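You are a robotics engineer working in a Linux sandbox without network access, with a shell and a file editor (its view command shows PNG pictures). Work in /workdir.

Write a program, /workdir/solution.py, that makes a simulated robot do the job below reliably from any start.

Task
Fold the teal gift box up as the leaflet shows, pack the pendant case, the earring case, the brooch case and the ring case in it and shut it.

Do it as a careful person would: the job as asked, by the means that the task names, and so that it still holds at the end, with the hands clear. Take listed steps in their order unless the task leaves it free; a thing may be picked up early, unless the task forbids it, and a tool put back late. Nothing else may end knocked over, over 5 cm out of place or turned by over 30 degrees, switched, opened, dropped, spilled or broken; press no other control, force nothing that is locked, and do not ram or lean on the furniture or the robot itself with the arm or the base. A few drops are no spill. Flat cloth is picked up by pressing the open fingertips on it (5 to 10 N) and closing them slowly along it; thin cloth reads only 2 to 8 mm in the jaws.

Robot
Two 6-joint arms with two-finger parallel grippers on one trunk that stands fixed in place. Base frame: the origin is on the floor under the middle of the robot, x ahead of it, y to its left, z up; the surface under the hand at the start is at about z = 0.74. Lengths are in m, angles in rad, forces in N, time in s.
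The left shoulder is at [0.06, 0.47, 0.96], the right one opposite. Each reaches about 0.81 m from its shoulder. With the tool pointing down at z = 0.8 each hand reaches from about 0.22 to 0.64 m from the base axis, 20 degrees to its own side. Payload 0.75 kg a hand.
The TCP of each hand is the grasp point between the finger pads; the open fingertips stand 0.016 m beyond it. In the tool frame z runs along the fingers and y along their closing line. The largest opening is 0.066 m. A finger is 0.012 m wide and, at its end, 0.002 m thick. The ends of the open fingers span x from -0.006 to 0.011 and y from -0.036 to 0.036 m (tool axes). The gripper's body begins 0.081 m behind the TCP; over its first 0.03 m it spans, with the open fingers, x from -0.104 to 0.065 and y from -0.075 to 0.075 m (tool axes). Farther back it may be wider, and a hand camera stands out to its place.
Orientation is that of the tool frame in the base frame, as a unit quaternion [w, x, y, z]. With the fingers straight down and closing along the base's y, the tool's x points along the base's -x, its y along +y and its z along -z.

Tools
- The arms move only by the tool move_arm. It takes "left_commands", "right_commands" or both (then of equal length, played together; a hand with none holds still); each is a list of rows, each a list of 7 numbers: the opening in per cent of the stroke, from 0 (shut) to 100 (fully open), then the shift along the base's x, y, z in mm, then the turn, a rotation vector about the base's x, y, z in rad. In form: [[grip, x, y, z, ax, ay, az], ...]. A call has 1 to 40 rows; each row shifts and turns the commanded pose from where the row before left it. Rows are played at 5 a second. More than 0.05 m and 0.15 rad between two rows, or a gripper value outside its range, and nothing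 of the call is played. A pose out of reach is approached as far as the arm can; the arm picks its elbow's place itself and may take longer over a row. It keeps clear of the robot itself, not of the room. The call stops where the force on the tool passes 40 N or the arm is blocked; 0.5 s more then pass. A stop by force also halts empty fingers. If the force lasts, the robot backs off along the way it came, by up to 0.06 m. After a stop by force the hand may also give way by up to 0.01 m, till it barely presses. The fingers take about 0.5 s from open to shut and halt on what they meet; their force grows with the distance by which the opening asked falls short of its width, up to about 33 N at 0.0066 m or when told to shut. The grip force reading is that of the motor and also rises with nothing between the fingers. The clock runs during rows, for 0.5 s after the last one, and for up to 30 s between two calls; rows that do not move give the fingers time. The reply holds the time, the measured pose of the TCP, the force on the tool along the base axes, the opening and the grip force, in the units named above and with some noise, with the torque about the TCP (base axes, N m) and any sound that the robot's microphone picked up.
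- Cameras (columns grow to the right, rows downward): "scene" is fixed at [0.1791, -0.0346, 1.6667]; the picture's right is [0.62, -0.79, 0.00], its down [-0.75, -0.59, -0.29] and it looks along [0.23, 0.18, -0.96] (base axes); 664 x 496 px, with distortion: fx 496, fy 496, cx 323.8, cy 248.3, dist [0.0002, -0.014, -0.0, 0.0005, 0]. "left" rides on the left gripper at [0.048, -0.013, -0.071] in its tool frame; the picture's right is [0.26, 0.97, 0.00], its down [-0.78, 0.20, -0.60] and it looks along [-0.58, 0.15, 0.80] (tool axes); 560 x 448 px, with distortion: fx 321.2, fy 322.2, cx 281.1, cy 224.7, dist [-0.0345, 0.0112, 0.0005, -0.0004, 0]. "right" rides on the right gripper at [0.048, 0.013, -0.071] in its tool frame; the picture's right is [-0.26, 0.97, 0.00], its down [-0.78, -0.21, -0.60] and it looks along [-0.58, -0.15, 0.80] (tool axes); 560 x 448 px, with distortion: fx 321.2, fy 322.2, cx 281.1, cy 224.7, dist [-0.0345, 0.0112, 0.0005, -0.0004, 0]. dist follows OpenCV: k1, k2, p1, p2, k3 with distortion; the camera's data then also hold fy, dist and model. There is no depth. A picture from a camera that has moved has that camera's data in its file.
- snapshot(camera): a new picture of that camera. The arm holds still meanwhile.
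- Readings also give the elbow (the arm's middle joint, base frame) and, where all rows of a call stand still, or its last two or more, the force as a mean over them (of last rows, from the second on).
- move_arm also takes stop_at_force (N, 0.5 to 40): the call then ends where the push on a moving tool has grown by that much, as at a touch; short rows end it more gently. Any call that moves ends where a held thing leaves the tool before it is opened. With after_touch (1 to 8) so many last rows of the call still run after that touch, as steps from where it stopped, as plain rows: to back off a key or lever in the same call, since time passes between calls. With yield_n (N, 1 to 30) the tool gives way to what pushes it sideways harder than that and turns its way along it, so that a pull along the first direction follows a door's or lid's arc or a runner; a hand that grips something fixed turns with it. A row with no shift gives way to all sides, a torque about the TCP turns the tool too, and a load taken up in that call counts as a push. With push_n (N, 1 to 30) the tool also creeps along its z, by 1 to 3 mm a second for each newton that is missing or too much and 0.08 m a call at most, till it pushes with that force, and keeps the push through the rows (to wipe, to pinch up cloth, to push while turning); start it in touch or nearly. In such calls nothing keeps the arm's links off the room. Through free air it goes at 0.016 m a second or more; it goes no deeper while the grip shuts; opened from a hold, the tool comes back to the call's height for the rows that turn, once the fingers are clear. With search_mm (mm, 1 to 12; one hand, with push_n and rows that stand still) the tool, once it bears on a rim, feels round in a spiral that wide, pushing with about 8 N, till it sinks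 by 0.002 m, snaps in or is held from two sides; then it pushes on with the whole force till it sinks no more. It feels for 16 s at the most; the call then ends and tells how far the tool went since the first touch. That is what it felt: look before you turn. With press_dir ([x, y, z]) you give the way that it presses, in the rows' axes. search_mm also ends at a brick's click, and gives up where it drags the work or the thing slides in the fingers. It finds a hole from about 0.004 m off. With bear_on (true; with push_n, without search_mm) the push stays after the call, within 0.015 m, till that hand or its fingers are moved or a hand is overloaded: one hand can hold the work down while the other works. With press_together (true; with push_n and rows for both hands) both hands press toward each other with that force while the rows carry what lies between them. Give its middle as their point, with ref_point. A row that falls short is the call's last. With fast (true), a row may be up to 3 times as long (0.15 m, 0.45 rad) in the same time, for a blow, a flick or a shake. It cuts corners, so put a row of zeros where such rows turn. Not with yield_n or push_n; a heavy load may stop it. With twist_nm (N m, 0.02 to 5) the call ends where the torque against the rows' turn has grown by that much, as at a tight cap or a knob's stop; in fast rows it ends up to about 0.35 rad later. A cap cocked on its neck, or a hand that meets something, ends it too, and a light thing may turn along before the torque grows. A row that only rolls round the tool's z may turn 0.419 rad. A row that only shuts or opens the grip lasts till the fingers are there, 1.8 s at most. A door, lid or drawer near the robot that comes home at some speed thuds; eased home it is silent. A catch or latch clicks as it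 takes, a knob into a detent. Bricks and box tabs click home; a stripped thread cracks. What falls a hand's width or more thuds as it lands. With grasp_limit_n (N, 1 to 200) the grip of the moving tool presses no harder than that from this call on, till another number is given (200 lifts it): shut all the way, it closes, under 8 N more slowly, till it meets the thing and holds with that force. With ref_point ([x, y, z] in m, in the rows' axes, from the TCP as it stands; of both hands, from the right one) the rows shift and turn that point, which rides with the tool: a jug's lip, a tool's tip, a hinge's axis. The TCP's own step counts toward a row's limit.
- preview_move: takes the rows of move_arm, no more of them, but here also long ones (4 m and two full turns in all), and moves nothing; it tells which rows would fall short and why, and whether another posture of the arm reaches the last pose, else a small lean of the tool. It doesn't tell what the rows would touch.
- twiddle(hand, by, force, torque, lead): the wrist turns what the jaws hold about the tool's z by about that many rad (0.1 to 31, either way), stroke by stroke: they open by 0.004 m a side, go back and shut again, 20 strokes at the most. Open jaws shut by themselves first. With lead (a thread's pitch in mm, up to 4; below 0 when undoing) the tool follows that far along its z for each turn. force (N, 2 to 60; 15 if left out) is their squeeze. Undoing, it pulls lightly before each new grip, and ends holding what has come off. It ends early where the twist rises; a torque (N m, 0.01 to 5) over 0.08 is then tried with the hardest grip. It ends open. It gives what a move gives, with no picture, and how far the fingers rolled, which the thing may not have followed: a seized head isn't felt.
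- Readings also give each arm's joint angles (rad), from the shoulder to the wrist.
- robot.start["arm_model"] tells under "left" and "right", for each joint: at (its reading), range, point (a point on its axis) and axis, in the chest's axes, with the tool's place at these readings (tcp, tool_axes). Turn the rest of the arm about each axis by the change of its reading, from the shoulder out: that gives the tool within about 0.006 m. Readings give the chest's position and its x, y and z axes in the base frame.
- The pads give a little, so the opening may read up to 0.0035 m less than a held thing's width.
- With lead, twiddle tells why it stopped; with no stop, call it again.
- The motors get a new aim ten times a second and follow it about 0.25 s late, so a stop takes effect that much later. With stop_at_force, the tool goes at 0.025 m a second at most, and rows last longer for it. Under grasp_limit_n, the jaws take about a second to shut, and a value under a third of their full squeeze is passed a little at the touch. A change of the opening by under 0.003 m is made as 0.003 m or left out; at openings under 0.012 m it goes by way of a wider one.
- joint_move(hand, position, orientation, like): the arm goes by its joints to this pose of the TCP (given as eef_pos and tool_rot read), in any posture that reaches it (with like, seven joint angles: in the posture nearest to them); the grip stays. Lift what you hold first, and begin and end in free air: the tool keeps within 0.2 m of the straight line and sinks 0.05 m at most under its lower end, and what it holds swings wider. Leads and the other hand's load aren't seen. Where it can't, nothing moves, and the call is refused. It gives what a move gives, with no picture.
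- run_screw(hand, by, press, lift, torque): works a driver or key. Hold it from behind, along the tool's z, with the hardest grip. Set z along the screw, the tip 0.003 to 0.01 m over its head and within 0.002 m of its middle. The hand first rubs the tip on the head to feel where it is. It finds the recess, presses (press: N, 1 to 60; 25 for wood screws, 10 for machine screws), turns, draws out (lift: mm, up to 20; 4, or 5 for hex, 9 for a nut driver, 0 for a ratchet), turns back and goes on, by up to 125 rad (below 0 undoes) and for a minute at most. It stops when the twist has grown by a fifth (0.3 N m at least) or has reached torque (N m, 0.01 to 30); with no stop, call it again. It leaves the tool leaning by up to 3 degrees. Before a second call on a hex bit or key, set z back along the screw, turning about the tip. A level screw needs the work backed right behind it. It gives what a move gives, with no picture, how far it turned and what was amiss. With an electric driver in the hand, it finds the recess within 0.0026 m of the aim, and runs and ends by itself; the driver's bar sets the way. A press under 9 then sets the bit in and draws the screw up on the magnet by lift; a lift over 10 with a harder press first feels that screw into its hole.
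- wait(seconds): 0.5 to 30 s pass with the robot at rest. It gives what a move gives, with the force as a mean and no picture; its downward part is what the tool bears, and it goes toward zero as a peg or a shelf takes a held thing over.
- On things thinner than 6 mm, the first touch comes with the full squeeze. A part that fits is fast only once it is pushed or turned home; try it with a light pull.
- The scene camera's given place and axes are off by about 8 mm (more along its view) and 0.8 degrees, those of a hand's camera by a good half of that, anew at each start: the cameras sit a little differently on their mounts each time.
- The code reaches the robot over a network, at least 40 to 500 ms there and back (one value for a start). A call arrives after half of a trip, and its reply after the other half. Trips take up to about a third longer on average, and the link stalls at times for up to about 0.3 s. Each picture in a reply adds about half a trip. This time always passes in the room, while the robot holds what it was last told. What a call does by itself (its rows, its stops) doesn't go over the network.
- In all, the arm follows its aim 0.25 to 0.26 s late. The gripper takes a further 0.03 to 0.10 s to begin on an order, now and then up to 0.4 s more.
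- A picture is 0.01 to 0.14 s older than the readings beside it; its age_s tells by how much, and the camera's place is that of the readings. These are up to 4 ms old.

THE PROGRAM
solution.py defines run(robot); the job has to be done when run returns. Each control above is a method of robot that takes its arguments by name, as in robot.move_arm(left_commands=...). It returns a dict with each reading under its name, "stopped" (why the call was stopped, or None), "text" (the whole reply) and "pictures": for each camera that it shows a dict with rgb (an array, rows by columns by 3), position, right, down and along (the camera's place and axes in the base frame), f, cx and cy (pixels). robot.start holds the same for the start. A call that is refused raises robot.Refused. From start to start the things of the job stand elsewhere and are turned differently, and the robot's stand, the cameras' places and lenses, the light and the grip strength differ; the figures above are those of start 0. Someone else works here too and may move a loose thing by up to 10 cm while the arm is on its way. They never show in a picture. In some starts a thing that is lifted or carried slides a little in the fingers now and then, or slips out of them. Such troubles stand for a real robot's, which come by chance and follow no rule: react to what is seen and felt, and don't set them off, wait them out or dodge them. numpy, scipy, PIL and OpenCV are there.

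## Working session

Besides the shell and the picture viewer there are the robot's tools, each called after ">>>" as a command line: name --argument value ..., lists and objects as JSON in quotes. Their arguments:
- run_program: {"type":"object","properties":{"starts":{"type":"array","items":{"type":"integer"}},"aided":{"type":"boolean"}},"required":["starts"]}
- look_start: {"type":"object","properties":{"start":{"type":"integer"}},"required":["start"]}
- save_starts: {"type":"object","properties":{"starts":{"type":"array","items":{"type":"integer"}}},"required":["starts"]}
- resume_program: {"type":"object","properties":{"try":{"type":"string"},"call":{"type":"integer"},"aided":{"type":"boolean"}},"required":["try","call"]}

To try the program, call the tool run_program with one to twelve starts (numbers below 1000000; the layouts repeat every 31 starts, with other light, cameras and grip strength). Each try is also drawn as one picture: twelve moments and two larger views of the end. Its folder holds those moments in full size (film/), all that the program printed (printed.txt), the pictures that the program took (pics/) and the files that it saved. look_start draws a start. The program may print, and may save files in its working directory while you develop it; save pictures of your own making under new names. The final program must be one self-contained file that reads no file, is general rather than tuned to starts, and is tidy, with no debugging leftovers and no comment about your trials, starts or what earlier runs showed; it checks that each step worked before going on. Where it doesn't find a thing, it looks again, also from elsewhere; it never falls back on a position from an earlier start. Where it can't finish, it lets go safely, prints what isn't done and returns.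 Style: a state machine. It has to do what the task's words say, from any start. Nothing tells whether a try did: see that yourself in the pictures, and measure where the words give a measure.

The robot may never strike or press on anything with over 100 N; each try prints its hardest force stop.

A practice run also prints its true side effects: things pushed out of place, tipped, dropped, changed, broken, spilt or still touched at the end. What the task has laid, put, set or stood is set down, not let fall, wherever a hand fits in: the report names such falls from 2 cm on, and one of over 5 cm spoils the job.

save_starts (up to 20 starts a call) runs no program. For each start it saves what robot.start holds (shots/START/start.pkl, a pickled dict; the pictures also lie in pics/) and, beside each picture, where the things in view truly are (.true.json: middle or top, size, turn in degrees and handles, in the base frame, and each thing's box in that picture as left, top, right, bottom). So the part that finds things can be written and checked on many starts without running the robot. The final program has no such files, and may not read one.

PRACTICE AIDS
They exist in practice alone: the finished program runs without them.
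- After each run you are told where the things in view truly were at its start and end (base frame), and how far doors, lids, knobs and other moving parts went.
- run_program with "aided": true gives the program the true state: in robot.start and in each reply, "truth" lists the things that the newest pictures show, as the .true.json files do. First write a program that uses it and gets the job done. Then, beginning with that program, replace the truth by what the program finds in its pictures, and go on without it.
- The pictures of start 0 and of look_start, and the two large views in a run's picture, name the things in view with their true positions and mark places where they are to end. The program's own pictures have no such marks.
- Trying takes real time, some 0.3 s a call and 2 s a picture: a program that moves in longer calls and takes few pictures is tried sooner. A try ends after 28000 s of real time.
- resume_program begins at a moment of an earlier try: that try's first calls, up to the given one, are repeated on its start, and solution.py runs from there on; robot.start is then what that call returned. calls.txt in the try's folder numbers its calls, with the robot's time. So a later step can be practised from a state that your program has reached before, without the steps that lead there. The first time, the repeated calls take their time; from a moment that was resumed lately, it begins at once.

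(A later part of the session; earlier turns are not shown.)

```bash
cd /workdir && cat src/f_acts.py src/h_job.py
```

```text
# ---------------------------------------------------------------- looking

SIGHT = {"left": unit([-0.72, 0.15, 0.68]), "right": unit([-0.72, -0.15, 0.68])}    # clear of the fingers, tool axes
LENS = np.array([0.048, 0.0, -0.071])
SURE = 0.05                                # the lead from which a crease's angle counts as seen


def view_poses(rig, side, target, distances, leans=(0, 25, 45)):
    """(pose, joints) from which this hand's camera sees a point, with room all round the hand."""
    chain, found = rig.hands[side].chain, []
    card = carry(rig.belief.box(), card_points(rig.belief.angles()))
    home = np.arctan2(*(chain.shoulder - target)[1::-1])
    for distance, lean, veer, spin in product(distances, leans, (0, -60, 60), range(0, 360, 60)):
        if lean or not veer:
            rot = (turn((home + veer * DEG) * EZ) @ turn(lean * DEG * EY) @ turn(spin * DEG * EZ) @ turn(40 * DEG * EY)
                   @ DOWN)
            pose = frame(rot, target - rot @ (LENS + distance * SIGHT[side]))
            q = chain.joints(pose)
            corners = hand_corners(pose, STROKE)
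            if (chain.room(q) > 0.2 and corners[:, 2].min() > TABLE_Z + 0.06 and rig.room.hand_fits(corners - 0.02 * EX)
                    and clearance(pose, STROKE, card, card) > 0.015):
                found.append((pose, q))
    return found


def parking(side):
    sign = 1 if side == "left" else -1
    return frame(turn(-sign * 0.3 * EZ) @ DOWN, (0.32, sign * 0.42, TABLE_Z + 0.17))


def park(rig, *sides):
    rig.play({side: rig.route(side, parking(side)) for side in sides if gap(rig.aim(side), parking(side))[0] > 0.01})


def make_way(rig, side, *poses):
    """Park the other hand if it is near any of these poses or the way there."""
    other, path = OTHER[side], [rig.aim(side), *poses]
    spots = [between(a, b, share) for a, b in zip(path, path[1:]) for share in (0.33, 0.67, 1)]
    swept = np.concatenate([hand_balls(shifted(spot, z * EZ), STROKE) for spot in spots for z in (0, 0.08)])
    if balls_apart(swept, hand_balls(rig.aim(other), STROKE)) < 0.08:
        park(rig, other)


def views_of(rig, target, sides=SIDES, leans=(0, 25, 45)):
    """Pictures of a point, each from another place: by the hands' cameras, and at last from above."""
    lenses = []
    for side in (*sides, *sides):
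        views = [(pose, q) for pose, q in view_poses(rig, side, target, (0.2, 0.26), leans)
                 if all(np.linalg.norm(carry(pose, LENS) - lens) > 0.09 for lens in lenses)]
        if views:
            pose, _ = min(views, key=lambda view: np.linalg.norm((view[1] - rig.hands[side].q) * (2, 2, 2, 1, 1, 0.6)))
            lenses.append(carry(pose, LENS))
            make_way(rig, side, pose)
            rig.travel(side, pose, STROKE)
            yield rig.picture(side)
    park(rig, *SIDES)
    yield rig.picture("scene")


def fit_creases(belief, picture, creases, sure):
    """Fit the box with some creases read afresh. Returns which of them showed, or None if the picture disagrees."""
    for _ in range(2):
        start, readings = belief.state(), {}
        if creases:
            belief.fit_box(picture, borne_by(creases))
            readings = belief.scan(picture, creases)
        shown = [name for name, (_, lead, _) in readings.items() if lead > sure]
        anew = {name: angle for name, (angle, _, news) in readings.items() if name in shown or news > SURE}
        scanned = belief.box()
        belief.restore(start)
        for name, angle in with_top(anew).items():
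            belief.guess(name, angle, (10 if name not in shown else 6 if name in ROLL[1:] else 3) * DEG)
        if not belief.fit_box(picture):
            break
        if not anew or gap(scanned, belief.box())[0] < 3 * MM:
            counts = {name: belief.agreement(picture, borne_by([name])) for name in creases}
            if any(counts[name][0] < 0.45 * counts[name][1] for name in anew):
                break
            return [name for name, (good, count) in counts.items() if name in shown
                    or (good >= max(15, 0.8 * count) and belief.spread(name)[0] < 2 * DEG and name not in ROLL)]
        place = belief["place"]
        belief.restore(start)
        belief.guess("place", place, [3 * MM, 3 * MM, 0.02])
    return None


def take_in(belief, picture, creases=(), searches=((0.025, 15 * DEG), (0.125, 45 * DEG)), sure=SURE):
    """Bring the box's estimate up to date. Returns which of some creases showed, or None if the box did not."""
    before = belief.state()
    for reach in (None, *searches):
        if reach:
            belief.search([picture], reach)
        shown = fit_creases(belief, picture, creases, sure)
        if shown is not None:
            return shown
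        belief.restore(before)
    return None


def examine(rig, creases, side="left"):
    """Look at the box until it is found and the first of these creases shows; each further view settles it more."""
    belief, found = rig.belief, False
    target = carry(belief.box(), card_points(belief.angles(), creases[:1] or ["floor"]).mean(axis=0))
    for count, picture in enumerate(views_of(rig, target, (side, OTHER[side]), (25, 45)), 1):
        shown = take_in(belief, picture, creases, sure=SURE / count)
        found |= shown is not None
        if shown is not None and set(creases[:1]) <= set(shown):
            break
    if not found:
        raise Trouble("the box is not to be seen")


def confirm(rig, side):
    """Before touching the box: see from close by that it lies where it was."""
    belief, before = rig.belief, rig.belief.box()
    belief.disturb(1.5 * MM)
    if take_in(belief, rig.picture(side), searches=()) is None and take_in(belief, rig.picture("scene")) is None:
        raise Trouble("the box is not to be seen")
    distance, angle = gap(before, belief.box())
    if distance > 0.015 or angle > 6 * DEG:
        raise Trouble("the box has moved")


def survey(rig, side, count):
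    """Pictures of the blank from postures as unlike as can be, which show the arm's own errors."""
    views = view_poses(rig, side, rig.belief.box()[:3, 3], (0.22, 0.30))
    taken, chosen = [rig.hands[side].q], []
    for _ in range(min(count, len(views))):
        pose, q = max(views, key=lambda view: min(np.linalg.norm((view[1] - q) * (2, 2, 2, 1, 1.5, 0.6)) for q in taken))
        taken.append(q)
        chosen.append((pose, q))
    while chosen:
        pose, _ = chosen.pop(int(np.argmin([abs(q - rig.hands[side].q).max() for _, q in chosen])))
        make_way(rig, side, pose)
        rig.travel(side, pose, STROKE, margin=0.04)
        yield rig.picture(side)


def overlook(rig):
    """With the hands out of the way, see the box and what stands around it from above. Returns the picture."""
    park(rig, *SIDES)
    picture = rig.picture("scene")
    if take_in(rig.belief, picture) is not None:
        rig.room.see(rig.belief, picture)
    return picture


# ---------------------------------------------------------------- touching the box

def on_box(rig, keys):
    box = rig.belief.box()
    return [Key(box @ key.pose, key.opening, box[:3, :3] @ key.push) for key in keys]


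def shut_on(keys):
    return [key._replace(opening=0.0) for key in keys]


def pushing(keys, push):
    return [key._replace(push=push) for key in keys]


def follow(rig, side, keys, speed=0.05, **options):
    """Play keys that are given in the box frame."""
    stopped = rig.move(side, *on_box(rig, keys), speed=speed, **options)
    if stopped:
        raise Trouble(f"the {side} hand was stopped: {stopped}")


def follow_held(rig, side, keys, speed):
    """Play keys while the other hand, which bears on the box, pushes against them."""
    track, holder = rig.track(side, on_box(rig, keys), speed), rig.hands[OTHER[side]]
    stopped = rig.play({side: track,
                        holder.side: [(holder.goal, 0.0, (-0.6, -0.6, 0) * push + holder.push * EZ) for *_, push in track]})
    if stopped:
        raise Trouble(f"the {side} hand was stopped: {stopped}")


def reach_for(rig, side, stroke):
    """Bring a hand to the start of a stroke and look from there. Returns the keys for the box as it is seen."""
    rig.travel(side, rig.belief.box() @ stroke.keys[0].pose, stroke.keys[0].opening)
    confirm(rig, side)
    return stroke.make(rig.belief.angles())


def press(rig, side, hold, force, look=True):
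    """Bear down on the box: with the shut fingers, or, where the hold has them open, by a wall that they pinch."""
    key = hold.keys[0]

    def over(height):
        return rig.within_reach(side, shifted(rig.belief.box() @ key.pose, height * EZ))

    if look:
        make_way(rig, side, over(0))
        rig.travel(side, over(0.04), STROKE)
        confirm(rig, side)
    rig.travel(side, over(0.04), key.opening)
    rig.move(side, over(0.018 if key.opening else 0.007))
    if key.opening or key.pose[2, 3] > 0.04:   # the top of a wall is narrow
        rig.settle(side)
    rig.holder, rig.hold = side, key
    if key.opening:
        follow(rig, side, [key], 0.04)
        if rig.grip(side, 0.0, grasp_limit_n=18) < 0.3 * MM:
            raise Trouble("the fingers missed the wall")
    follow(rig, side, shut_on([key, key._replace(push=-force * EZ)]), 0.03)
    rig.bear(side, force)
    rig.belief.disturb(2 * MM)


def unpress(rig, side):
    if rig.holder and rig.hold.opening:
        rig.move(side, rig.aim(side))
        rig.grip(side, rig.hold.opening, grasp_limit_n=200)
    rig.holder = None
    rig.move(side, rig.aim(side), rig.within_reach(side, shifted(rig.aim(side), 0.05 * EZ)))
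    rig.belief.disturb(2 * MM)


def haul(rig, way):
    """Slide the box through these places: by a standing wall if it has one, else under the pressing fingers."""
    belief = rig.belief
    while way:
        angles, boxes = belief.angles(), placed([belief["place"], *way])
        walls = standing_walls(angles)
        grips = [grip for wall in walls
                 for grip in choices(partial(wall_keys, wall), angles, [wall, *ROLL], u=millimetres(0, -30, 30),
                                     pitch=degrees(0, -25, 25, -45, 45), flip=FLIPS)]
        options = []
        for grip, side in product(grips or holds_on(product([0], (0, -45, 45), [3]), [angles]), SIDES):
            ease, chain = grip.ease(rig, side, boxes), rig.hands[side].chain
            steady = np.r_[True, abs(np.diff(chain.joints(boxes @ grip.poses[-1]), axis=0)).max(axis=1) < 1]
            span = np.cumprod(np.isfinite(ease) & steady).sum()
            options.append((span, ease[:span].min(initial=1), side, grip))
        span, _, side, grip = max(options, key=lambda option: option[:2])
        if span < 2:
            raise Trouble("no hand can slide the box")
        make_way(rig, side, *(boxes[:span] @ grip.poses[-1]))
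        if grips:
            keys = reach_for(rig, side, grip)
            follow(rig, side, keys)
            if rig.grip(side, 0.0, grasp_limit_n=15) < 0.5 * MM:
                raise Trouble("the fingers missed the wall")
            rig.move(side, *[shifted(box @ keys[-1].pose, MM * EZ) for box in boxes[1:span]], speed=0.06)
            rig.grip(side, FORK, grasp_limit_n=200)
            rig.back_off(side, 0.04)
        else:
            press(rig, side, grip, 6.0)
            rig.move(side, *[Key(box @ grip.poses[0], 0.0, -6 * EZ) for box in boxes[1:span]], speed=0.05)
            unpress(rig, side)
        belief.guess("place", way[span - 2], [5 * MM, 5 * MM, 0.05])
        examine(rig, [], side)
        distance, angle = gap(belief.box(), boxes[span - 1])
        way = way[span - 1:] if distance < 0.025 and angle < 12 * DEG else []


# ---------------------------------------------------------------- the job

class Job:
    """The state machine. Each state is a method that returns the next one."""

    TRIES, SETBACKS = 5, 14                    # how often one step is tried, and how many troubles are borne in all

    def __init__(self, robot):
        self.rig = Rig(robot)
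        self.plan, self.hauls, self.tries, self.troubles = None, 0, Counter(), []
        self.calibrated, self.tips_seen = False, set()

    def run(self):
        state = self.find
        while state:
            try:
                state = state()
            except (Trouble, self.rig.robot.Refused) as trouble:
                self.troubles.append(str(trouble))
                if state == self.give_up:
                    break
                state = self.recover if len(self.troubles) < self.SETBACKS else self.give_up
        self.report()

    def find(self):
        """Find the flat blank, and learn from looking at it how the arms and the cameras truly stand."""
        rig, belief = self.rig, self.rig.belief
        pictures = [rig.picture(camera, None if self.troubles else rig.robot.start) for camera in (*SIDES, "scene")]
        for side, picture in zip(SIDES, pictures):
            self.see_tips(picture)
            rig.anchor(side)
        belief.guess("place", find_blank(belief, pictures), [0.02, 0.02, 0.06])
        if not any([belief.fit_box(picture) for picture in pictures]):
            raise Trouble("the blank is not to be seen")
        rig.room.see(belief, pictures[2])
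        spot_cases(rig, pictures[2], CASES)
        pictures = []
        for side in SIDES[::-1]:
            for picture in survey(rig, side, 5):
                self.see_tips(picture)
                if take_in(belief, picture) is not None:
                    pictures.append(picture)
        if len(self.tips_seen) < 2 or len(pictures) < 6:
            raise Trouble("the blank and the fingers do not show well enough")
        for picture in pictures:
            rig.room.see(belief, picture)
        spot_cases(rig, overlook(rig), CASES)
        self.calibrated = True
        return self.choose

    def see_tips(self, picture):
        if picture.camera not in self.tips_seen and self.rig.belief.fit_tips(picture):
            self.tips_seen.add(picture.camera)

    def open_steps(self):
        """The makers of the tasks that may come next."""
        rig, angles = self.rig, self.rig.belief.angles()
        steps = folding_steps(angles)
        loose = [name for name in CASES if name not in rig.belief.packed]
        if steps or is_shut(angles):
            return steps
        if loose:
            locate(rig, loose[0])
            return self.open_steps() if loose[0] in rig.belief.packed else [partial(packing, rig, loose[0])]
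        return [partial(shutting, angles)]

    def choose(self):
        """Pick the next step and the way to do it; slide the box first if the arms cannot do it where it lies."""
        steps = self.open_steps()
        if not steps:
            return self.finish
        content = 0.05 if self.hauls == 0 else -1.0
        self.plan, way = plan_any(self.rig, steps, content)
        if way:
            overlook(self.rig)
            self.plan, way = plan_any(self.rig, steps, content)
        if not way:
            return self.perform
        self.hauls += 1
        if self.hauls > self.TRIES:
            raise Trouble("the box cannot be brought into reach")
        haul(self.rig, way)
        return self.choose

    def perform(self):
        rig, plan, task, self.hauls = self.rig, self.plan, self.plan.task, 0
        self.tries[task.name] += 1
        if self.tries[task.name] > self.TRIES:
            self.troubles.append(f"it did not work to {task.name}")
            return self.give_up
        for side, stroke in [(plan.side, plan.stroke)] + [(OTHER[plan.side], hold) for hold in plan.holds]:
            rig.tried[task.name].append((side, rig.solve(side, rig.belief.box() @ stroke.poses[-1])))
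        task.perform(rig, plan)
        return self.check

    def check(self):
        """See what the step has done to the creases; the next choice goes by that."""
        if self.plan.task.creases:
            self.rig.belief.disturb(2 * MM, 3 * DEG)
            self.examine()
        return self.choose

    def examine(self):
        belief, plan = self.rig.belief, self.plan
        examine(self.rig, [name for name in plan.task.creases if name not in belief.locked], plan.side)
        if is_latched(belief.angles()):
            belief.lock_front()

    def let_go(self):
        """Open the fingers and draw them off, the box being held down meanwhile if it was."""
        rig, holder = self.rig, self.rig.holder
        for side in SIDES:
            rig.anchor(side)
        if holder:
            rig.move(holder, Key(rig.aim(holder), 0.0, -HOLD * EZ))
        for side, hand in rig.hands.items():
            if side != holder and gap(rig.aim(side), parking(side))[0] > 0.02:
                rig.grip(side, min(hand.width + 0.026, STROKE), grasp_limit_n=200)
                rig.back_off(side, 0.06)
        if holder:
            unpress(rig, holder)
        park(rig, *SIDES)

    def recover(self):
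        """Get the hands clear and see afresh how things stand."""
        self.let_go()
        if not self.calibrated:
            return self.find
        self.rig.belief.disturb(8 * MM, 7 * DEG)
        overlook(self.rig)
        if self.plan:
            self.examine()
        return self.choose

    def finish(self):
        park(self.rig, *SIDES)

    def give_up(self):
        self.let_go()

    def report(self):
        angles = self.rig.belief.angles()
        undone = ["folding the box"] * bool(folding_steps(angles))
        undone += [f"packing the {name}" for name in CASES if name not in self.rig.belief.packed]
        undone += ["shutting the lid"] * (not is_shut(angles))
        reason = "".join(f" ({trouble})" for trouble in self.troubles[-1:])
        print(f"Not done: {', '.join(undone)}{reason}." if undone else "The box is folded, packed and shut.")


def run(robot):
    Job(robot).run()
```

```bash
cd /workdir && cat src/c_motion.py; sed -n 278,290p src/d_plan.py; cat src/dev.py 2>/dev/null || cat dev.py
```

```text
# ---------------------------------------------------------------- moving and looking

class Trouble(Exception):
    """Something went wrong that the current step cannot put right."""


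def tool_pose(point, along, across, at=TIP):
    """The pose that puts the tool's point `at` here, fingers along one direction and closing along another."""
    z = unit(along)
    y = unit(np.asarray(across, float) - z * (z @ across))
    rot = np.c_[np.cross(y, z), y, z]
    return frame(rot, np.asarray(point, float) - rot @ at)


def lean_and_spin(pose):
    """An orientation as a spin about the vertical from DOWN, and then a lean (a rotation vector)."""
    axis = np.cross(-EZ, pose[:3, 2])
    lean = axis / max(np.linalg.norm(axis), 1e-9) * np.arccos(np.clip(-pose[2, 2], -1, 1))
    spun = turn(-lean) @ pose[:3, :3] @ DOWN
    return lean, np.arctan2(spun[1, 0], spun[0, 0])


NO_PUSH = np.zeros(3)
Key = namedtuple("Key", "pose opening push angles", defaults=(NO_PUSH, None))


class Hand:
    """One arm: its readings, and the lead its command needs to overcome the joints' sag and friction."""

    PLAY = np.array([2.5, 10.0, 7.0, 3.0, 5.0, 4.0]) * 1e-3
    STIFFNESS = np.array([175.0, 320.0, 480.0, 80.0, 200.0, 50.0])

    def __init__(self, side, chain):
        self.side, self.chain = side, chain
        self.q = self.goal = self.command = self.force = self.torque = None
        self.width = self.opening = STROKE
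        self.heading, self.push = np.zeros(6), NO_PUSH
        self.trims = np.zeros((2, 6))

    def read(self, reply):
        w, x, y, z = reply[self.side + "_tool_rot"]
        q = self.chain.joints(frame(Rotation.from_quat([x, y, z, w]).as_matrix(), reply[self.side + "_eef_pos"]))
        rounded = np.delete(reply[self.side + "_joint angles"], 2)
        self.q = q if abs(q - rounded).max() < 0.01 else rounded
        self.width = reply[self.side + "_gripper_width"]
        self.force, self.torque = np.array(reply[self.side + "_ft_force"]), np.array(reply[self.side + "_ft_torque"])

    def lead(self):
        tool, axes, points = self.chain.links(self.goal)
        torques = np.cross(axes, carry(tool, TIP) - points) @ self.push
        weight = self.chain.weight_torques(self.goal)[0]
        sag = np.array([0, -3e-3 - 2.8e-3 * weight, -5.5e-3, 0, 0, 0])
        heading = self.heading.copy()
        heading[1] = min(1, heading[1] + max(0, -self.push[2] / 6))      # bearing down, the shoulder never eases off
        trim = self.trims[0] + (heading + 1) / 2 * (self.trims[1] - self.trims[0])
        friction = self.PLAY + (0, 1.3e-3 * weight, 0, 0, 0, 0)
        return sag + heading * friction + trim + torques / self.STIFFNESS

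    def row(self, goal, opening, push=NO_PUSH):
        """The row of move_arm that takes the joints to this goal, the fingertips pushing with this force."""
        self.heading = np.clip(self.heading + (goal - self.goal) / 0.002, -1, 1)
        self.goal, self.opening, self.push, before = goal, opening, push, self.command
        self.command = self.chain.pose(goal + self.lead())
        return np.r_[np.clip(100 * opening / STROKE, 0, 100), (self.command - before)[:3, 3] / MM,
                     rotvec_of(self.command[:3, :3] @ before[:3, :3].T)]

    def learn(self):
        """After a free move: put the miss of each joint down to its friction, and head for the goal."""
        miss = self.goal - self.q
        for way, trim in zip((-1, 1), self.trims):
            trim += np.where(self.heading * way > 0.9, np.clip(miss, -0.012, 0.012), 0)
        self.trims = np.clip(self.trims, -0.025, 0.025)
        self.heading = np.where(abs(miss) > 0.0008, np.sign(miss), self.heading)


class Rig:
    """Both arms and the cameras. Poses here are true ones, as far as the belief knows the arms' errors."""

    ROW_SHIFT, ROW_TURN = 0.025, 0.095

    def __init__(self, robot):
        self.robot, self.belief, self.room = robot, Belief(), Room()
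        self.hands = {side: Hand(side, chain) for side, chain in self.belief.chains.items()}
        self.sounds = ""
        self.holder = self.hold = None         # the hand that bears on the box, and the key with which it does
        self.tried = defaultdict(list)         # for each task, the arms and postures with which it was tried
        self.read(robot.start)

    def read(self, reply):
        self.sounds += str(reply.get("heard") or "")
        for hand in self.hands.values():
            hand.read(reply)

    def pose(self, side):
        return self.belief.tool(side, self.hands[side].q)

    def aim(self, side):
        return self.belief.tool(side, self.hands[side].goal)

    def solve(self, side, pose):
        return self.hands[side].chain.joints(pose, self.belief[side])

    def anchor(self, side):
        """Make the arm's command known, by sending it to where it is."""
        hand = self.hands[side]
        hand.goal, hand.heading, hand.push = hand.q, np.zeros(6), NO_PUSH
        hand.command = hand.chain.pose(hand.goal + hand.lead())
        x, y, z, w = Rotation.from_matrix(hand.command[:3, :3]).as_quat().tolist()
        self.read(self.robot.joint_move(hand=side, position=hand.command[:3, 3].tolist(), orientation=[w, x, y, z],
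                                        like=np.insert(hand.q, 2, 0).tolist()))

    def play(self, tracks, **options):
        """Play lists of (joints, opening, push), one entry a row. Returns why it was stopped, if it was."""
        tracks = {side: track for side, track in tracks.items() if track}
        length = max(map(len, tracks.values()), default=0)
        if not length:
            return None
        rows = np.reshape([[self.hands[side].row(*track[min(i, len(track) - 1)]) for side, track in tracks.items()]
                           for i in range(length)], (length, len(tracks), 7))
        shifts, turns = (np.linalg.norm(part, axis=2).max(axis=1) for part in (rows[..., 1:4], rows[..., 4:]))
        parts = np.maximum(shifts // 48, turns // 0.145).astype(int) + 1
        rows[..., 1:] /= parts[:, None, None]
        rows = np.repeat(rows, parts, axis=0)
        for first in range(0, len(rows), 40):
            reply = self.robot.move_arm(**{side + "_commands": rows[first:first + 40, i].tolist()
                                           for i, side in enumerate(tracks)}, **options)
            self.read(reply)
            if reply["stopped"] or "out of reach" in reply["text"]:
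                for side in tracks:
                    self.anchor(side)
                left = re.search(r"row (\d+) \((\w+) hand\): the held thing left", reply["stopped"] or "")
                if left and left[2] in tracks and tracks[left[2]][-1][1] > 0:        # open fingers only brushed it
                    done = np.searchsorted(np.cumsum(parts), first + int(left[1]), side="right")
                    return self.play({side: track[min(done, len(track) - 1):] for side, track in tracks.items()}, **options)
                return reply["stopped"] or "out of reach"
        return None

    def track(self, side, waypoints, speed=0.12, start=None):
        """Rows along straight lines through poses or keys."""
        hand, step, rows = self.hands[side], min(0.2 * speed, self.ROW_SHIFT), []
        last = start or Key(self.aim(side), hand.opening, hand.push)
        for waypoint in waypoints:
            key = waypoint if isinstance(waypoint, Key) else Key(waypoint, last.opening)
            distance, angle = gap(last.pose, key.pose)
            count = int(np.ceil(max(distance / step, angle / min(8 * step, self.ROW_TURN), key.opening != last.opening,
                                    np.linalg.norm(key.push - last.push) / 3) - 1e-3))
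            for share in np.arange(1, count + 1) / max(count, 1):
                q = self.solve(side, between(last.pose, key.pose, share))
                if not hand.chain.allows(q, 0.0):
                    raise Trouble(f"the {side} hand cannot reach {key.pose[:3, 3].round(3)}")
                rows.append((q, last.opening + share * (key.opening - last.opening),
                             last.push + share * (key.push - last.push)))
            last = key
        return rows

    def move_both(self, waypoints, speed):
        """Take each hand through its waypoints, so that they start and arrive together."""
        tracks = {side: self.track(side, points, speed) for side, points in waypoints.items()}
        length = max(1, *map(len, tracks.values()))
        for side, track in tracks.items():
            hand = self.hands[side]
            rows = np.array([np.r_[row] for row in [(hand.goal, hand.opening, hand.push)] + track])
            at = np.linspace(0, len(track), length + 1)[1:]
            rows = np.array([np.interp(at, np.arange(len(rows)), column) for column in rows.T]).T
            tracks[side] = [(row[:6], row[6], row[7:]) for row in rows]
        return self.play(tracks)

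    def move(self, side, *waypoints, speed=0.12, **options):
        return self.play({side: self.track(side, waypoints, speed)}, **options)

    def glide(self, side, start, end):
        """Joints along a straight line between two poses, the hand spinning the way that its wrist allows."""
        (lean_a, spin_a), (lean_b, spin_b) = lean_and_spin(start), lean_and_spin(end)
        for spin in sorted(wrap(spin_b - spin_a) + np.array([0, -2, 2]) * np.pi, key=abs):
            angle = np.hypot(spin, np.linalg.norm(lean_b - lean_a))
            count = int(max(gap(start, end)[0] / self.ROW_SHIFT, angle / self.ROW_TURN)) + 1
            path = [self.solve(side, frame(turn(lean_a + share * (lean_b - lean_a)) @ turn((spin_a + share * spin) * EZ)
                                           @ DOWN, start[:3, 3] + share * (end - start)[:3, 3]))
                    for share in np.linspace(0, 1, count + 1)]
            if self.hands[side].chain.allows(np.array(path[1:])) and abs(np.diff(path, axis=0)).max() < 0.6:
                return path[1:]
        return None

    def swivel(self, side, start, end):
        """Joints from one pose to another, each turning evenly and the shoulder lifting the hand where it would sink."""
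        first, last = self.solve(side, start), self.solve(side, end)
        floor = min(hand_corners(pose, STROKE)[:, 2].min() for pose in (start, end)) - 0.01
        shares = np.linspace(0, 1, int(np.nan_to_num(abs(last - first).sum()) / 0.12) + 3)[1:, None]
        for lift in (0, 0.15, 0.3, 0.5):
            path = first + shares * (last - first) - lift * np.sin(np.pi * shares) * np.eye(6)[1]
            corners = np.array([hand_corners(self.belief.tool(side, q), STROKE) for q in np.nan_to_num(path)])
            if self.hands[side].chain.allows(path) and corners[..., 2].min() > floor and self.room.hand_fits(corners).all():
                return list(path)
        return None

    def within_reach(self, side, pose):
        """The pose, drawn toward the shoulder if the arm would be stretched for it."""
        chain = self.hands[side].chain
        out = pose[:3, 3] - chain.HAND * pose[:3, 2] - chain.shoulder
        share = np.sqrt(max(chain.REACH ** 2 - out[2] ** 2, 0.01)) / np.hypot(*out[:2])
        return shifted(pose, min(share - 1, 0) * out * (1, 1, 0))

    def back_off(self, side, distance, opening=None):
        """Take any push off the fingers and draw them back along their own line."""
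        pose, opening = self.aim(side), self.hands[side].opening if opening is None else opening
        self.move(side, Key(pose, opening), self.within_reach(side, shifted(pose, -distance * pose[:3, 2])))

    def crossing(self, side, start, end, margin):
        """Two poses over these, so high that the hand passes over all that lies between them."""
        way = np.linspace(start[:3, 3], end[:3, 3], 20)
        card = carry(self.belief.box(), card_points(self.belief.angles()))
        top = max(card[cdist(card[:, :2], way[:, :2]).min(axis=1) < 0.1, 2].max(initial=0),
                  TABLE_Z + max(0.042, self.room.at(self.room.heights, way).max()))
        droop = max(pose[2, 3] - hand_corners(pose, STROKE)[:, 2].min() for pose in (start, end))
        return [self.within_reach(side, shifted(pose, max(0, top + droop + margin - pose[2, 3]) * EZ))
                for pose in (start, end)]

    def route(self, side, pose, opening=None, margin=0.025):
        """Rows that rise, cross over, keeping away from the other hand, and come down to a pose."""
        hand, other = self.hands[side], self.hands[OTHER[side]]
        opening = hand.opening if opening is None else opening
        start, end = self.crossing(side, self.aim(side), pose, margin)
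        middle, balls = between(start, end, 0.5), hand_balls(self.aim(other.side), other.opening)
        away = unit((hand_balls(middle, 0)[:, :3] - balls[:, :3]).mean(axis=0) * (1, 1, 0)) + 0.4 * EZ
        ways = [[]] + [[self.within_reach(side, shifted(p, out * away)) for p in (start, end)] for out in (0.05, 0.1)]
        found = []
        for leg, stops in product((self.glide, self.swivel), ways):
            legs = [leg(side, a, b) for a, b in zip([start] + stops, stops + [end])]
            if None not in legs:
                path = sum(legs, [])
                found.append((min(balls_apart(hand_balls(self.belief.tool(side, q), opening), balls) for q in path), path))
                if found[-1][0] > 0.005:
                    break
        if not found:
            raise Trouble(f"the {side} hand finds no way to {pose[:3, 3].round(3)}")
        return (self.track(side, [start]) + [(q, opening) for q in max(found, key=lambda way: way[0])[1]]
                + self.track(side, [pose], start=Key(end, opening)))

    def travel(self, side, pose, opening=None, **way):
        stopped = self.play({side: self.route(side, pose, opening, **way)})
        if stopped:
            raise Trouble(f"the {side} arm was stopped on its way: {stopped}")

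    def settle(self, side, tolerance=0.7 * MM, tries=3):
        """In free air: correct what friction has left between the tool and its aim."""
        hand = self.hands[side]
        for _ in range(tries):
            if gap(self.pose(side), self.aim(side))[0] < tolerance or np.linalg.norm(hand.force) > 12:
                break
            hand.learn()
            self.play({side: [(hand.goal, hand.opening)]})

    def bear(self, side, force):
        """Of a hand that pushes down: change its push until the force reads as much."""
        hand = self.hands[side]
        for _ in range(2):
            lack = np.clip(force - hand.force[2], -8, 8)
            if not -5 < lack < 3:
                self.move(side, Key(self.aim(side), hand.opening, hand.push - lack * EZ))

    def grip(self, side, opening, **options):
        """Move the fingers alone. Returns the width they come to."""
        hand = self.hands[side]
        self.play({side: [(hand.goal, opening, hand.push)]}, **options)
        return hand.width

    def wait(self, seconds):
        self.read(self.robot.wait(seconds=seconds))

    def picture(self, camera, reply=None):
        reply = reply or self.robot.snapshot(camera=camera)
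        return Picture(camera, reply["pictures"][camera], {side: hand.q for side, hand in self.hands.items()},
                       {side: hand.width for side, hand in self.hands.items()})
    crowded = [[crowding(stroke, span, group) for group, span in zip(balls, SPANS)] for stroke in task.strokes]
    for side in SIDES:
        ease = np.array([stroke.ease(rig, side, boxes, tried) for stroke in task.strokes]) - costs
        places = np.argsort(-ease.max(axis=0))[:1500]
        places = places[np.isfinite(ease.max(axis=0)[places])]
        holding = [np.array([hold.ease(rig, OTHER[side], boxes[places], tried) for hold in holds]) for holds in task.holds]
        for stroke, own, rows in zip(task.strokes, ease[:, places], crowded):
            tables = [table - row[:, None] for row, table in zip(rows, holding)]
            hope = 0.6 * own + 0.4 * np.min([table.max(axis=0) for table in tables] or [own], axis=0)
            for j in np.argsort(-hope)[:200]:
                if hope[j] <= best.score:
                    break
                box, columns = boxes[places[j]], []


# ======================================================= dev harness
import pickle, os, time, traceback
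np.set_printoptions(precision=1, suppress=True, linewidth=220)
RESUME = None; THEN = None; STOP = None; SPLIT = (); PICS = True
def say(*a):
    open('log.txt', 'a').write(' '.join(str(x) for x in a) + '\n')
SHORT = {'left side': 'Ls', 'right side': 'Rs', 'left front ear': 'LF', 'right front ear': 'RF', 'left back ear': 'LB', 'right back ear': 'RB',
         'front': 'fr', 'top': 'top', 'inner': 'in', 'back': 'bk', 'lid': 'lid', 'left wing': 'Lw', 'right wing': 'Rw', 'flap': 'flap'}
THEIRS = {'front': 'front wall', 'top': 'wall top', 'inner': 'inner wall', 'back': 'back wall', 'flap': 'lid flap', 'left wing': 'left lid wing', 'right wing': 'right lid wing'}
class Recorder:
    def __init__(s, robot):
        s.r = robot; s.start = robot.start; s.Refused = robot.Refused; s.n = 0; s.calls = []; s.truth = {}; s.fresh = set(); s.note(robot.start); s.last = robot.start
    def note(s, r):
        if r.get('truth'):
            t = r['truth']; t = t['things'] if isinstance(t, dict) else t
            s.fresh = {x['name'] for x in t}
            for x in t: s.truth[x['name']] = x
    def __getattr__(s, name):
        f = getattr(s.r, name)
        def call(**kw):
            s.n += 1
            r = f(**kw); s.note(r)
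            if 'clock' in r: s.last = r
            ex = [l for l in r['text'].split('\n') if not l.startswith(('stops so far', 'clock', 'left_', 'right_', 'chest', 'left joints', 'right joints'))]
            if name != 'snapshot' and (r.get('stopped') or ex): say('   !', s.n, name, (r.get('stopped') or '')[:70] or ex)
            s.calls.append((s.n, name, kw, {k: v for k, v in r.items() if k not in ('pictures', 'text')}))
            return r
        return call
JOB = []
def tang(k):
    R = JOB[0].rig.robot; n = 'teal gift box ' + THEIRS.get(k, k); t = R.truth.get(n)
    return '%.0f%s' % (t['now'], '' if n in R.fresh else '?') if t else '-'
def focus():
    P = JOB[0].plan
    if not P or not P.task.creases: return []
    c = P.task.creases
    return ['front', 'top', 'inner', 'left side', 'right side', 'left front ear', 'right front ear'] if 'inner' in c else ['back', 'lid', 'flap', 'left wing', 'right wing'] if 'lid' in c else c
def tstate():
    R = JOB[0].rig.robot; b = R.truth.get('teal gift box')
    return ('T %.0f %.0f %.0f y%.0f t%s ' % (*np.array(b['centre']) * 1000, b['yaw'], b['tilt']) if b else '') + ' '.join('%s %s' % (SHORT[k], tang(k)) for k in focus()) if b else ''
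def st(rig, side, tag=''):
    h = rig.hands[side]; inv = inverse(rig.belief.box())
    p = carry(inv @ rig.pose(side), TIP) * 1000; a = carry(inv @ rig.aim(side), TIP) * 1000
    say('%3d   %s %s' % (rig.robot.n, tag, side[0]), p.round().astype(int), 'miss', p - a, 'F', (inv[:3, :3] @ h.force).round().astype(int), 'w %.1f' % (h.width * 1000), '|', tstate())
def overlay(B, p, name):
    im = np.ascontiguousarray(p.rgb[..., ::-1].clip(0, 255).astype(np.uint8))
    px, ac, _ = B.box_edges(p, B.hidden(p, B.camera(p), 7))
    if len(px):
        off, ok = p.falling_edges(p.teal, px, ac, np.full(len(px), 2.5), 4)
        for u, o, k in zip(px, off, ok): cv2.circle(im, tuple(np.round(u * 16).astype(int)), 14, (0, 255, 255) if k and abs(o) < 1.3 else (0, 0, 255), -1, shift=4)
    cv2.imwrite(name + '.jpg', im)
SCANS = []
_scan = Belief.scan
def scan(self, p, c):
    r = _scan(self, p, c); SCANS.append(' '.join('%s %.0f(%.0f,%.0f)' % (SHORT[k], a / DEG, 100 * l, 100 * m) for k, (a, l, m) in r.items())); return r
Belief.scan = scan
_take_in = take_in
def take_in(B, p, creases=(), **k):
    SCANS.clear(); r = _take_in(B, p, creases, **k); R = JOB[0].rig.robot
    if PICS: overlay(B, p, 'o%03d' % R.n)
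    off = [(SHORT[k], round(B.angle(k) / DEG), tang(k)) for k in SHORT if tang(k) != '-' and tang(k)[-1] != '?' and abs(float(tang(k)) - B.angle(k) / DEG) > 6]
    say('%3d  look' % R.n, p.camera[0], 'ok' if r is not None else 'FAIL', '%d/%d %.2f' % B.quality, 'B %.0f %.0f y%.1f' % tuple(B['place'] * (1000, 1000, 1 / DEG)), ' '.join('%s %.0f' % (SHORT[k], B.angle(k) / DEG) for k in creases), SCANS or '', '|', tstate(), 'OFF %s' % off if off else ''); return r
_find_case = find_case
def find_case(B, p, name, near, reach):
    pl, sc = _find_case(B, p, name, near, reach); R = JOB[0].rig.robot; t = R.truth.get(name)
    say('%3d  case' % R.n, p.camera[0], name[:4], '%.2f' % sc, None if pl is None else pl * (1000, 1000, 1 / DEG), t and (t['centre'], t['yaw'], t['tilt'])); return pl, sc
def splitting(f, tag):
    def g(rig, side, keys, *a, **k):
        keys = list(keys); P = JOB[0].plan; n = 2 if P and any(s in P.task.name for s in SPLIT) else 999
        for i in range(0, len(keys), n):
            try: f(rig, side, keys[i:i + n], *a, **k)
            finally:
                A = keys[i:i + n][-1].angles
                st(rig, side, tag + (' ' + str([round(A[c] / DEG) for c in (ROLL if 'inner' in P.task.creases else P.task.creases)]) if A and P else ''))
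    return g
follow = splitting(follow, 'f'); follow_held = splitting(follow_held, 'h')
_grip = Rig.grip
def grip(rig, side, *a, **k):
    r = _grip(rig, side, *a, **k); st(rig, side, 'grip %s' % k.get('grasp_limit_n', '')); return r
Rig.grip = grip
_bear = Rig.bear
def bear(rig, side, f):
    n = rig.robot.n; _bear(rig, side, f)
    if rig.robot.n > n: st(rig, side, 'bear %s' % f)
Rig.bear = bear
_both = Rig.move_both
def move_both(rig, w, speed):
    r = _both(rig, w, speed); st(rig, list(w)[0], 'both'); return r
Rig.move_both = move_both
_plan_any = plan_any
def plan_any(rig, makers, content):
    t = time.process_time(); P, way = _plan_any(rig, makers, content)
    num = lambda m: [round(float(a), 3) for a in m.args if isinstance(a, (int, float))]
    say('%3d PLAN %.0fs' % (rig.robot.n, time.process_time() - t), P.task.name, P.side, '%.2f' % P.score, num(P.stroke.make), [(np.round(h.poses[0][:3, 3] * 1000).astype(int).tolist(), num(h.make)) for h in P.holds], len(way) or '', way[-1] * (1000, 1000, 1 / DEG) if way else ''); return P, way
def checkpoint(job):
    rig = job.rig; B = rig.belief
    pickle.dump(dict(n=rig.robot.n, mean=B.mean, cov=B.cov, packed=B.packed, hands={s: {k: v for k, v in vars(h).items() if k != 'chain'} for s, h in rig.hands.items()}, truth=rig.robot.truth, bare=np.packbits(rig.room.bare), cases=rig.room.cases, hauls=job.hauls), open('ck_%d.pkl' % rig.robot.n, 'wb'))
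def restore(job, path):
    rig = job.rig; c = pickle.load(open(path, 'rb')); rig.robot.n = c['n']; B = rig.belief; B.mean, B.cov, B.packed = c['mean'], c['cov'], c['packed']
    for s, h in rig.hands.items(): vars(h).update(c['hands'][s])
    rig.robot.truth = {**c['truth'], **rig.robot.truth}; rig.room.bare = np.unpackbits(c['bare'])[:len(rig.room.bare)] > 0; rig.room.cases = c['cases']; rig.room.measure(); job.hauls = c['hauls']; job.calibrated = True
    if B.angle('top') + B.angle('inner') > 160 * DEG: B.lock_front()
class Halt(Exception): pass
class DevJob(Job):
    def find(self):
        if RESUME and not self.calibrated: restore(self, RESUME); return (lambda: THEN(self)) if THEN else self.choose
        return Job.find(self)
    def choose(self):
        checkpoint(self); say('%3d == choose t=%.0f cpu=%.0f wall=%s' % (self.rig.robot.n, self.rig.robot.last.get('clock', 0), time.process_time(), time.strftime('%H:%M:%S'))); return Job.choose(self)
    def perform(self):
        if STOP and STOP(self): raise Halt(self.plan.task.name)
        return Job.perform(self)
    def recover(self):
        say('%3d TROUBLE' % self.rig.robot.n, self.troubles[-1]); return Job.recover(self)
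    def give_up(self):
        say('%3d GIVE UP' % self.rig.robot.n, self.troubles[-1]); return Job.give_up(self)
def run(robot):
    job = DevJob(Recorder(robot)); JOB[:] = [job]
    try: job.run()
    except Halt as e: say('halt before', e)
    except Exception: say(traceback.format_exc()); print(traceback.format_exc()[-600:])
    say('END', job.rig.robot.n, dict((k, v) for k, v in job.tries.items() if v > 1), job.troubles, ' '.join('%s %s' % (v, tang(k)) for k, v in SHORT.items()))
    pickle.dump(job.rig.robot.calls, open('calls.pkl', 'wb'))
```

```bash
cd /workdir && cat L; grep -n "PLAN\|TROUBLE" runs/077_start16/log.txt | cut -c1-170 | tail -22; grep -n "PLAN\|TROUBLE" runs/077_start19/log.txt | cut -c1-170 | tail -16
```

```text
#!/bin/bash
# L [from] [to] [run-glob]: full log of the last run, short lines
d=$(ls -d /workdir/runs/${3:-*} | tail -1)
awk -v a=${1:-0} -v b=${2:-9999} '{n=($1=="!")?$2+0:$1+0} (n>=a && n<=b) || $1=="END" || $1 !~ /^[0-9!]/' $d/log.txt | grep -v "== choose" | sed -E 's/ T [0-9]+ [-0-9]+ 74[12]//; s/ +/ /g' | cut -c1-${W:-170}
432:672 PLAN 1s fold the right wing up right 0.26 [2.845, 0.0, 0.559, 0.0, 1.0] [([-54, 150, 19], [0.0, 0.0, 3.142])]  
442:692 PLAN 7s fold the flap up right 0.22 [1.955, -0.015, 0.559, 0.0, -1.0] [([30, 116, 19], [0.0, 0.0, 4.712])] 9 [ 303.   253.  -174.4]
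444:694 PLAN 8s fold the flap up right 0.22 [1.955, -0.015, 0.559, 0.0, -1.0] [([30, 116, 19], [0.0, 0.0, 4.712])] 9 [ 303.2  253.  -174.5]
451:703 PLAN 1s fold the flap up right 0.38 [1.955, -0.015, 0.559, 0.0, -1.0] [([30, 116, 19], [0.0, 0.0, 4.712])]  
454:706 TROUBLE the box is not to be seen
459:714 PLAN 1s fold the flap up right 0.36 [1.955, 0.0, 0.384, 0.0, 1.0] [([-4, 117, 18], [0.384, 3.665, 0.0])]  
468:731 PLAN 1s fold the left wing up left 0.31 [2.845, 0.0, 0.384, -0.262, -1.0] [([50, 215, 18], [0.384, 1.571, 0.0])]  
477:750 PLAN 4s raise the back wall left 0.17 [0.17, 0.0, 0.5, 1.0] [([58, -57, 59], [0.785, -1.047, 3.142])] 9 [352.9 167.2 -84.2]
479:752 PLAN 3s raise the back wall left 0.17 [0.17, 0.0, 0.5, 1.0] [([58, -57, 59], [0.785, -1.047, 3.142])] 9 [352.9 167.2 -84.2]
488:766 PLAN 1s raise the back wall left 0.25 [0.17, 0.0, 0.5, 1.0] [([58, -56, 59], [0.785, -0.785, 3.142])]  
506:792 PLAN 0s pack the pendant case left 0.36 [] []  
511:804 TROUBLE the box is not to be seen
516:812 PLAN 2s fold the right back ear in left 0.27 [2.653, 0.0, -1.0] [([61, -137, 21], [0.384, 1.047, 3.142])]  
532:844 TROUBLE the box is not to be seen
543:856 PLAN 0s pack the pendant case left 0.36 [] []  
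560:881 PLAN 0s pack the earring case left 0.13 [] []  
578:913 PLAN 1s pack the brooch case right 0.22 [] [] 3 [318.3 101.4 -55.9]
580:915 PLAN 1s pack the brooch case right 0.22 [] [] 3 [318.4 101.4 -55.9]
592:931 PLAN 0s pack the brooch case right 0.29 [] []  
607:958 TROUBLE no hand finds a way to pack the ring case
612:966 PLAN 2s fold the right back ear in left 0.30 [2.653, 0.0, -1.0] [([-2, -136, 21], [0.384, 0.524, 3.142])]  
627:993 PLAN 3s fold the right back ear in left 0.24 [2.653, 0.0, -1.0] [([67, -135, 18], [0.384, 0.0, 0.0])]  
307:479 PLAN 5s fold the inner wall down left 0.03 [0.03, 0.559, 0.0, -1.0] [([105, -4, 40], [0.0, 0.698, 0.0, 1.0]), ([73, -61, 61], [0.96, -1.047, 3.142])]  
316:494 TROUBLE the box is not to be seen
322:506 PLAN 9s fold the inner wall down right 0.01 [-0.03, 0.559, -0.524, 1.0] [([-93, -4, 41], [0.0, 0.0, 0.0, -1.0]), ([-76, -52, 56], [0.785, -2.618, 4.712])] 2 [372.
324:508 PLAN 9s fold the inner wall down right 0.01 [-0.03, 0.559, -0.524, 1.0] [([-93, -4, 41], [0.0, 0.0, 0.0, -1.0]), ([-76, -52, 56], [0.785, -2.618, 4.712])] 2 [372.
331:517 PLAN 8s fold the inner wall down right 0.02 [-0.03, 0.559, -0.524, 1.0] [([-93, 4, 41], [0.0, 0.0, 0.0, 1.0]), ([-75, -59, 56], [0.785, -2.618, 0.0])] 1 [398.4 17
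333:519 PLAN 9s fold the inner wall down right -0.07 [-0.03, 0.559, -0.524, 1.0] [([-93, -4, 41], [0.0, 0.0, 0.0, -1.0]), ([-76, -52, 56], [0.785, -2.618, 4.712])] 1 [368
340:528 TROUBLE no hand finds a way to fold the inner wall down
345:536 PLAN 8s fold the inner wall down right 0.03 [-0.03, 0.559, -0.524, 1.0] [([-3, 52, 18], [0.384, 2.094, 0.0]), ([-76, -52, 56], [0.785, -2.618, 4.712])] 1 [377.5 1
347:538 PLAN 8s fold the inner wall down right 0.04 [-0.03, 0.559, -0.524, 1.0] [([-3, 52, 18], [0.384, 2.094, 0.0]), ([-76, -52, 56], [0.785, -2.618, 4.712])] 1 [377.4 1
354:547 PLAN 1s fold the inner wall down right 0.03 [-0.03, 0.559, -0.524, 1.0] [([-93, -4, 41], [0.0, 0.0, 0.0, -1.0]), ([-76, -52, 56], [0.785, -2.618, 4.712])]  
364:562 TROUBLE the right hand cannot reach [0.3 0.2 0.8]
370:574 PLAN 7s fold the inner wall down right -0.01 [-0.03, 0.559, -0.524, 1.0] [([-93, 4, 41], [0.0, 0.0, 0.0, 1.0]), ([-75, -59, 56], [0.785, -2.618, 0.0])] 2 [ 398.3 
372:576 PLAN 8s fold the inner wall down right -0.01 [-0.03, 0.559, -0.524, 1.0] [([-93, 4, 41], [0.0, 0.0, 0.0, 1.0]), ([-75, -59, 56], [0.785, -2.618, 0.0])] 2 [ 398.3 
379:585 PLAN 1s fold the inner wall down right 0.02 [-0.03, 0.559, -0.524, 1.0] [([-93, 4, 41], [0.0, 0.0, 0.0, 1.0]), ([-75, -59, 56], [0.785, -2.618, 0.0])]  
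383:594 TROUBLE the fingers missed the wall
391:612 PLAN 6s fold the inner wall down right 0.04 [-0.03, 0.559, -0.524, 1.0] [([-29, 48, 19], [0.0, 0.0, 3.142]), ([-74, -59, 57], [0.785, -2.618, 1.571])]  
```

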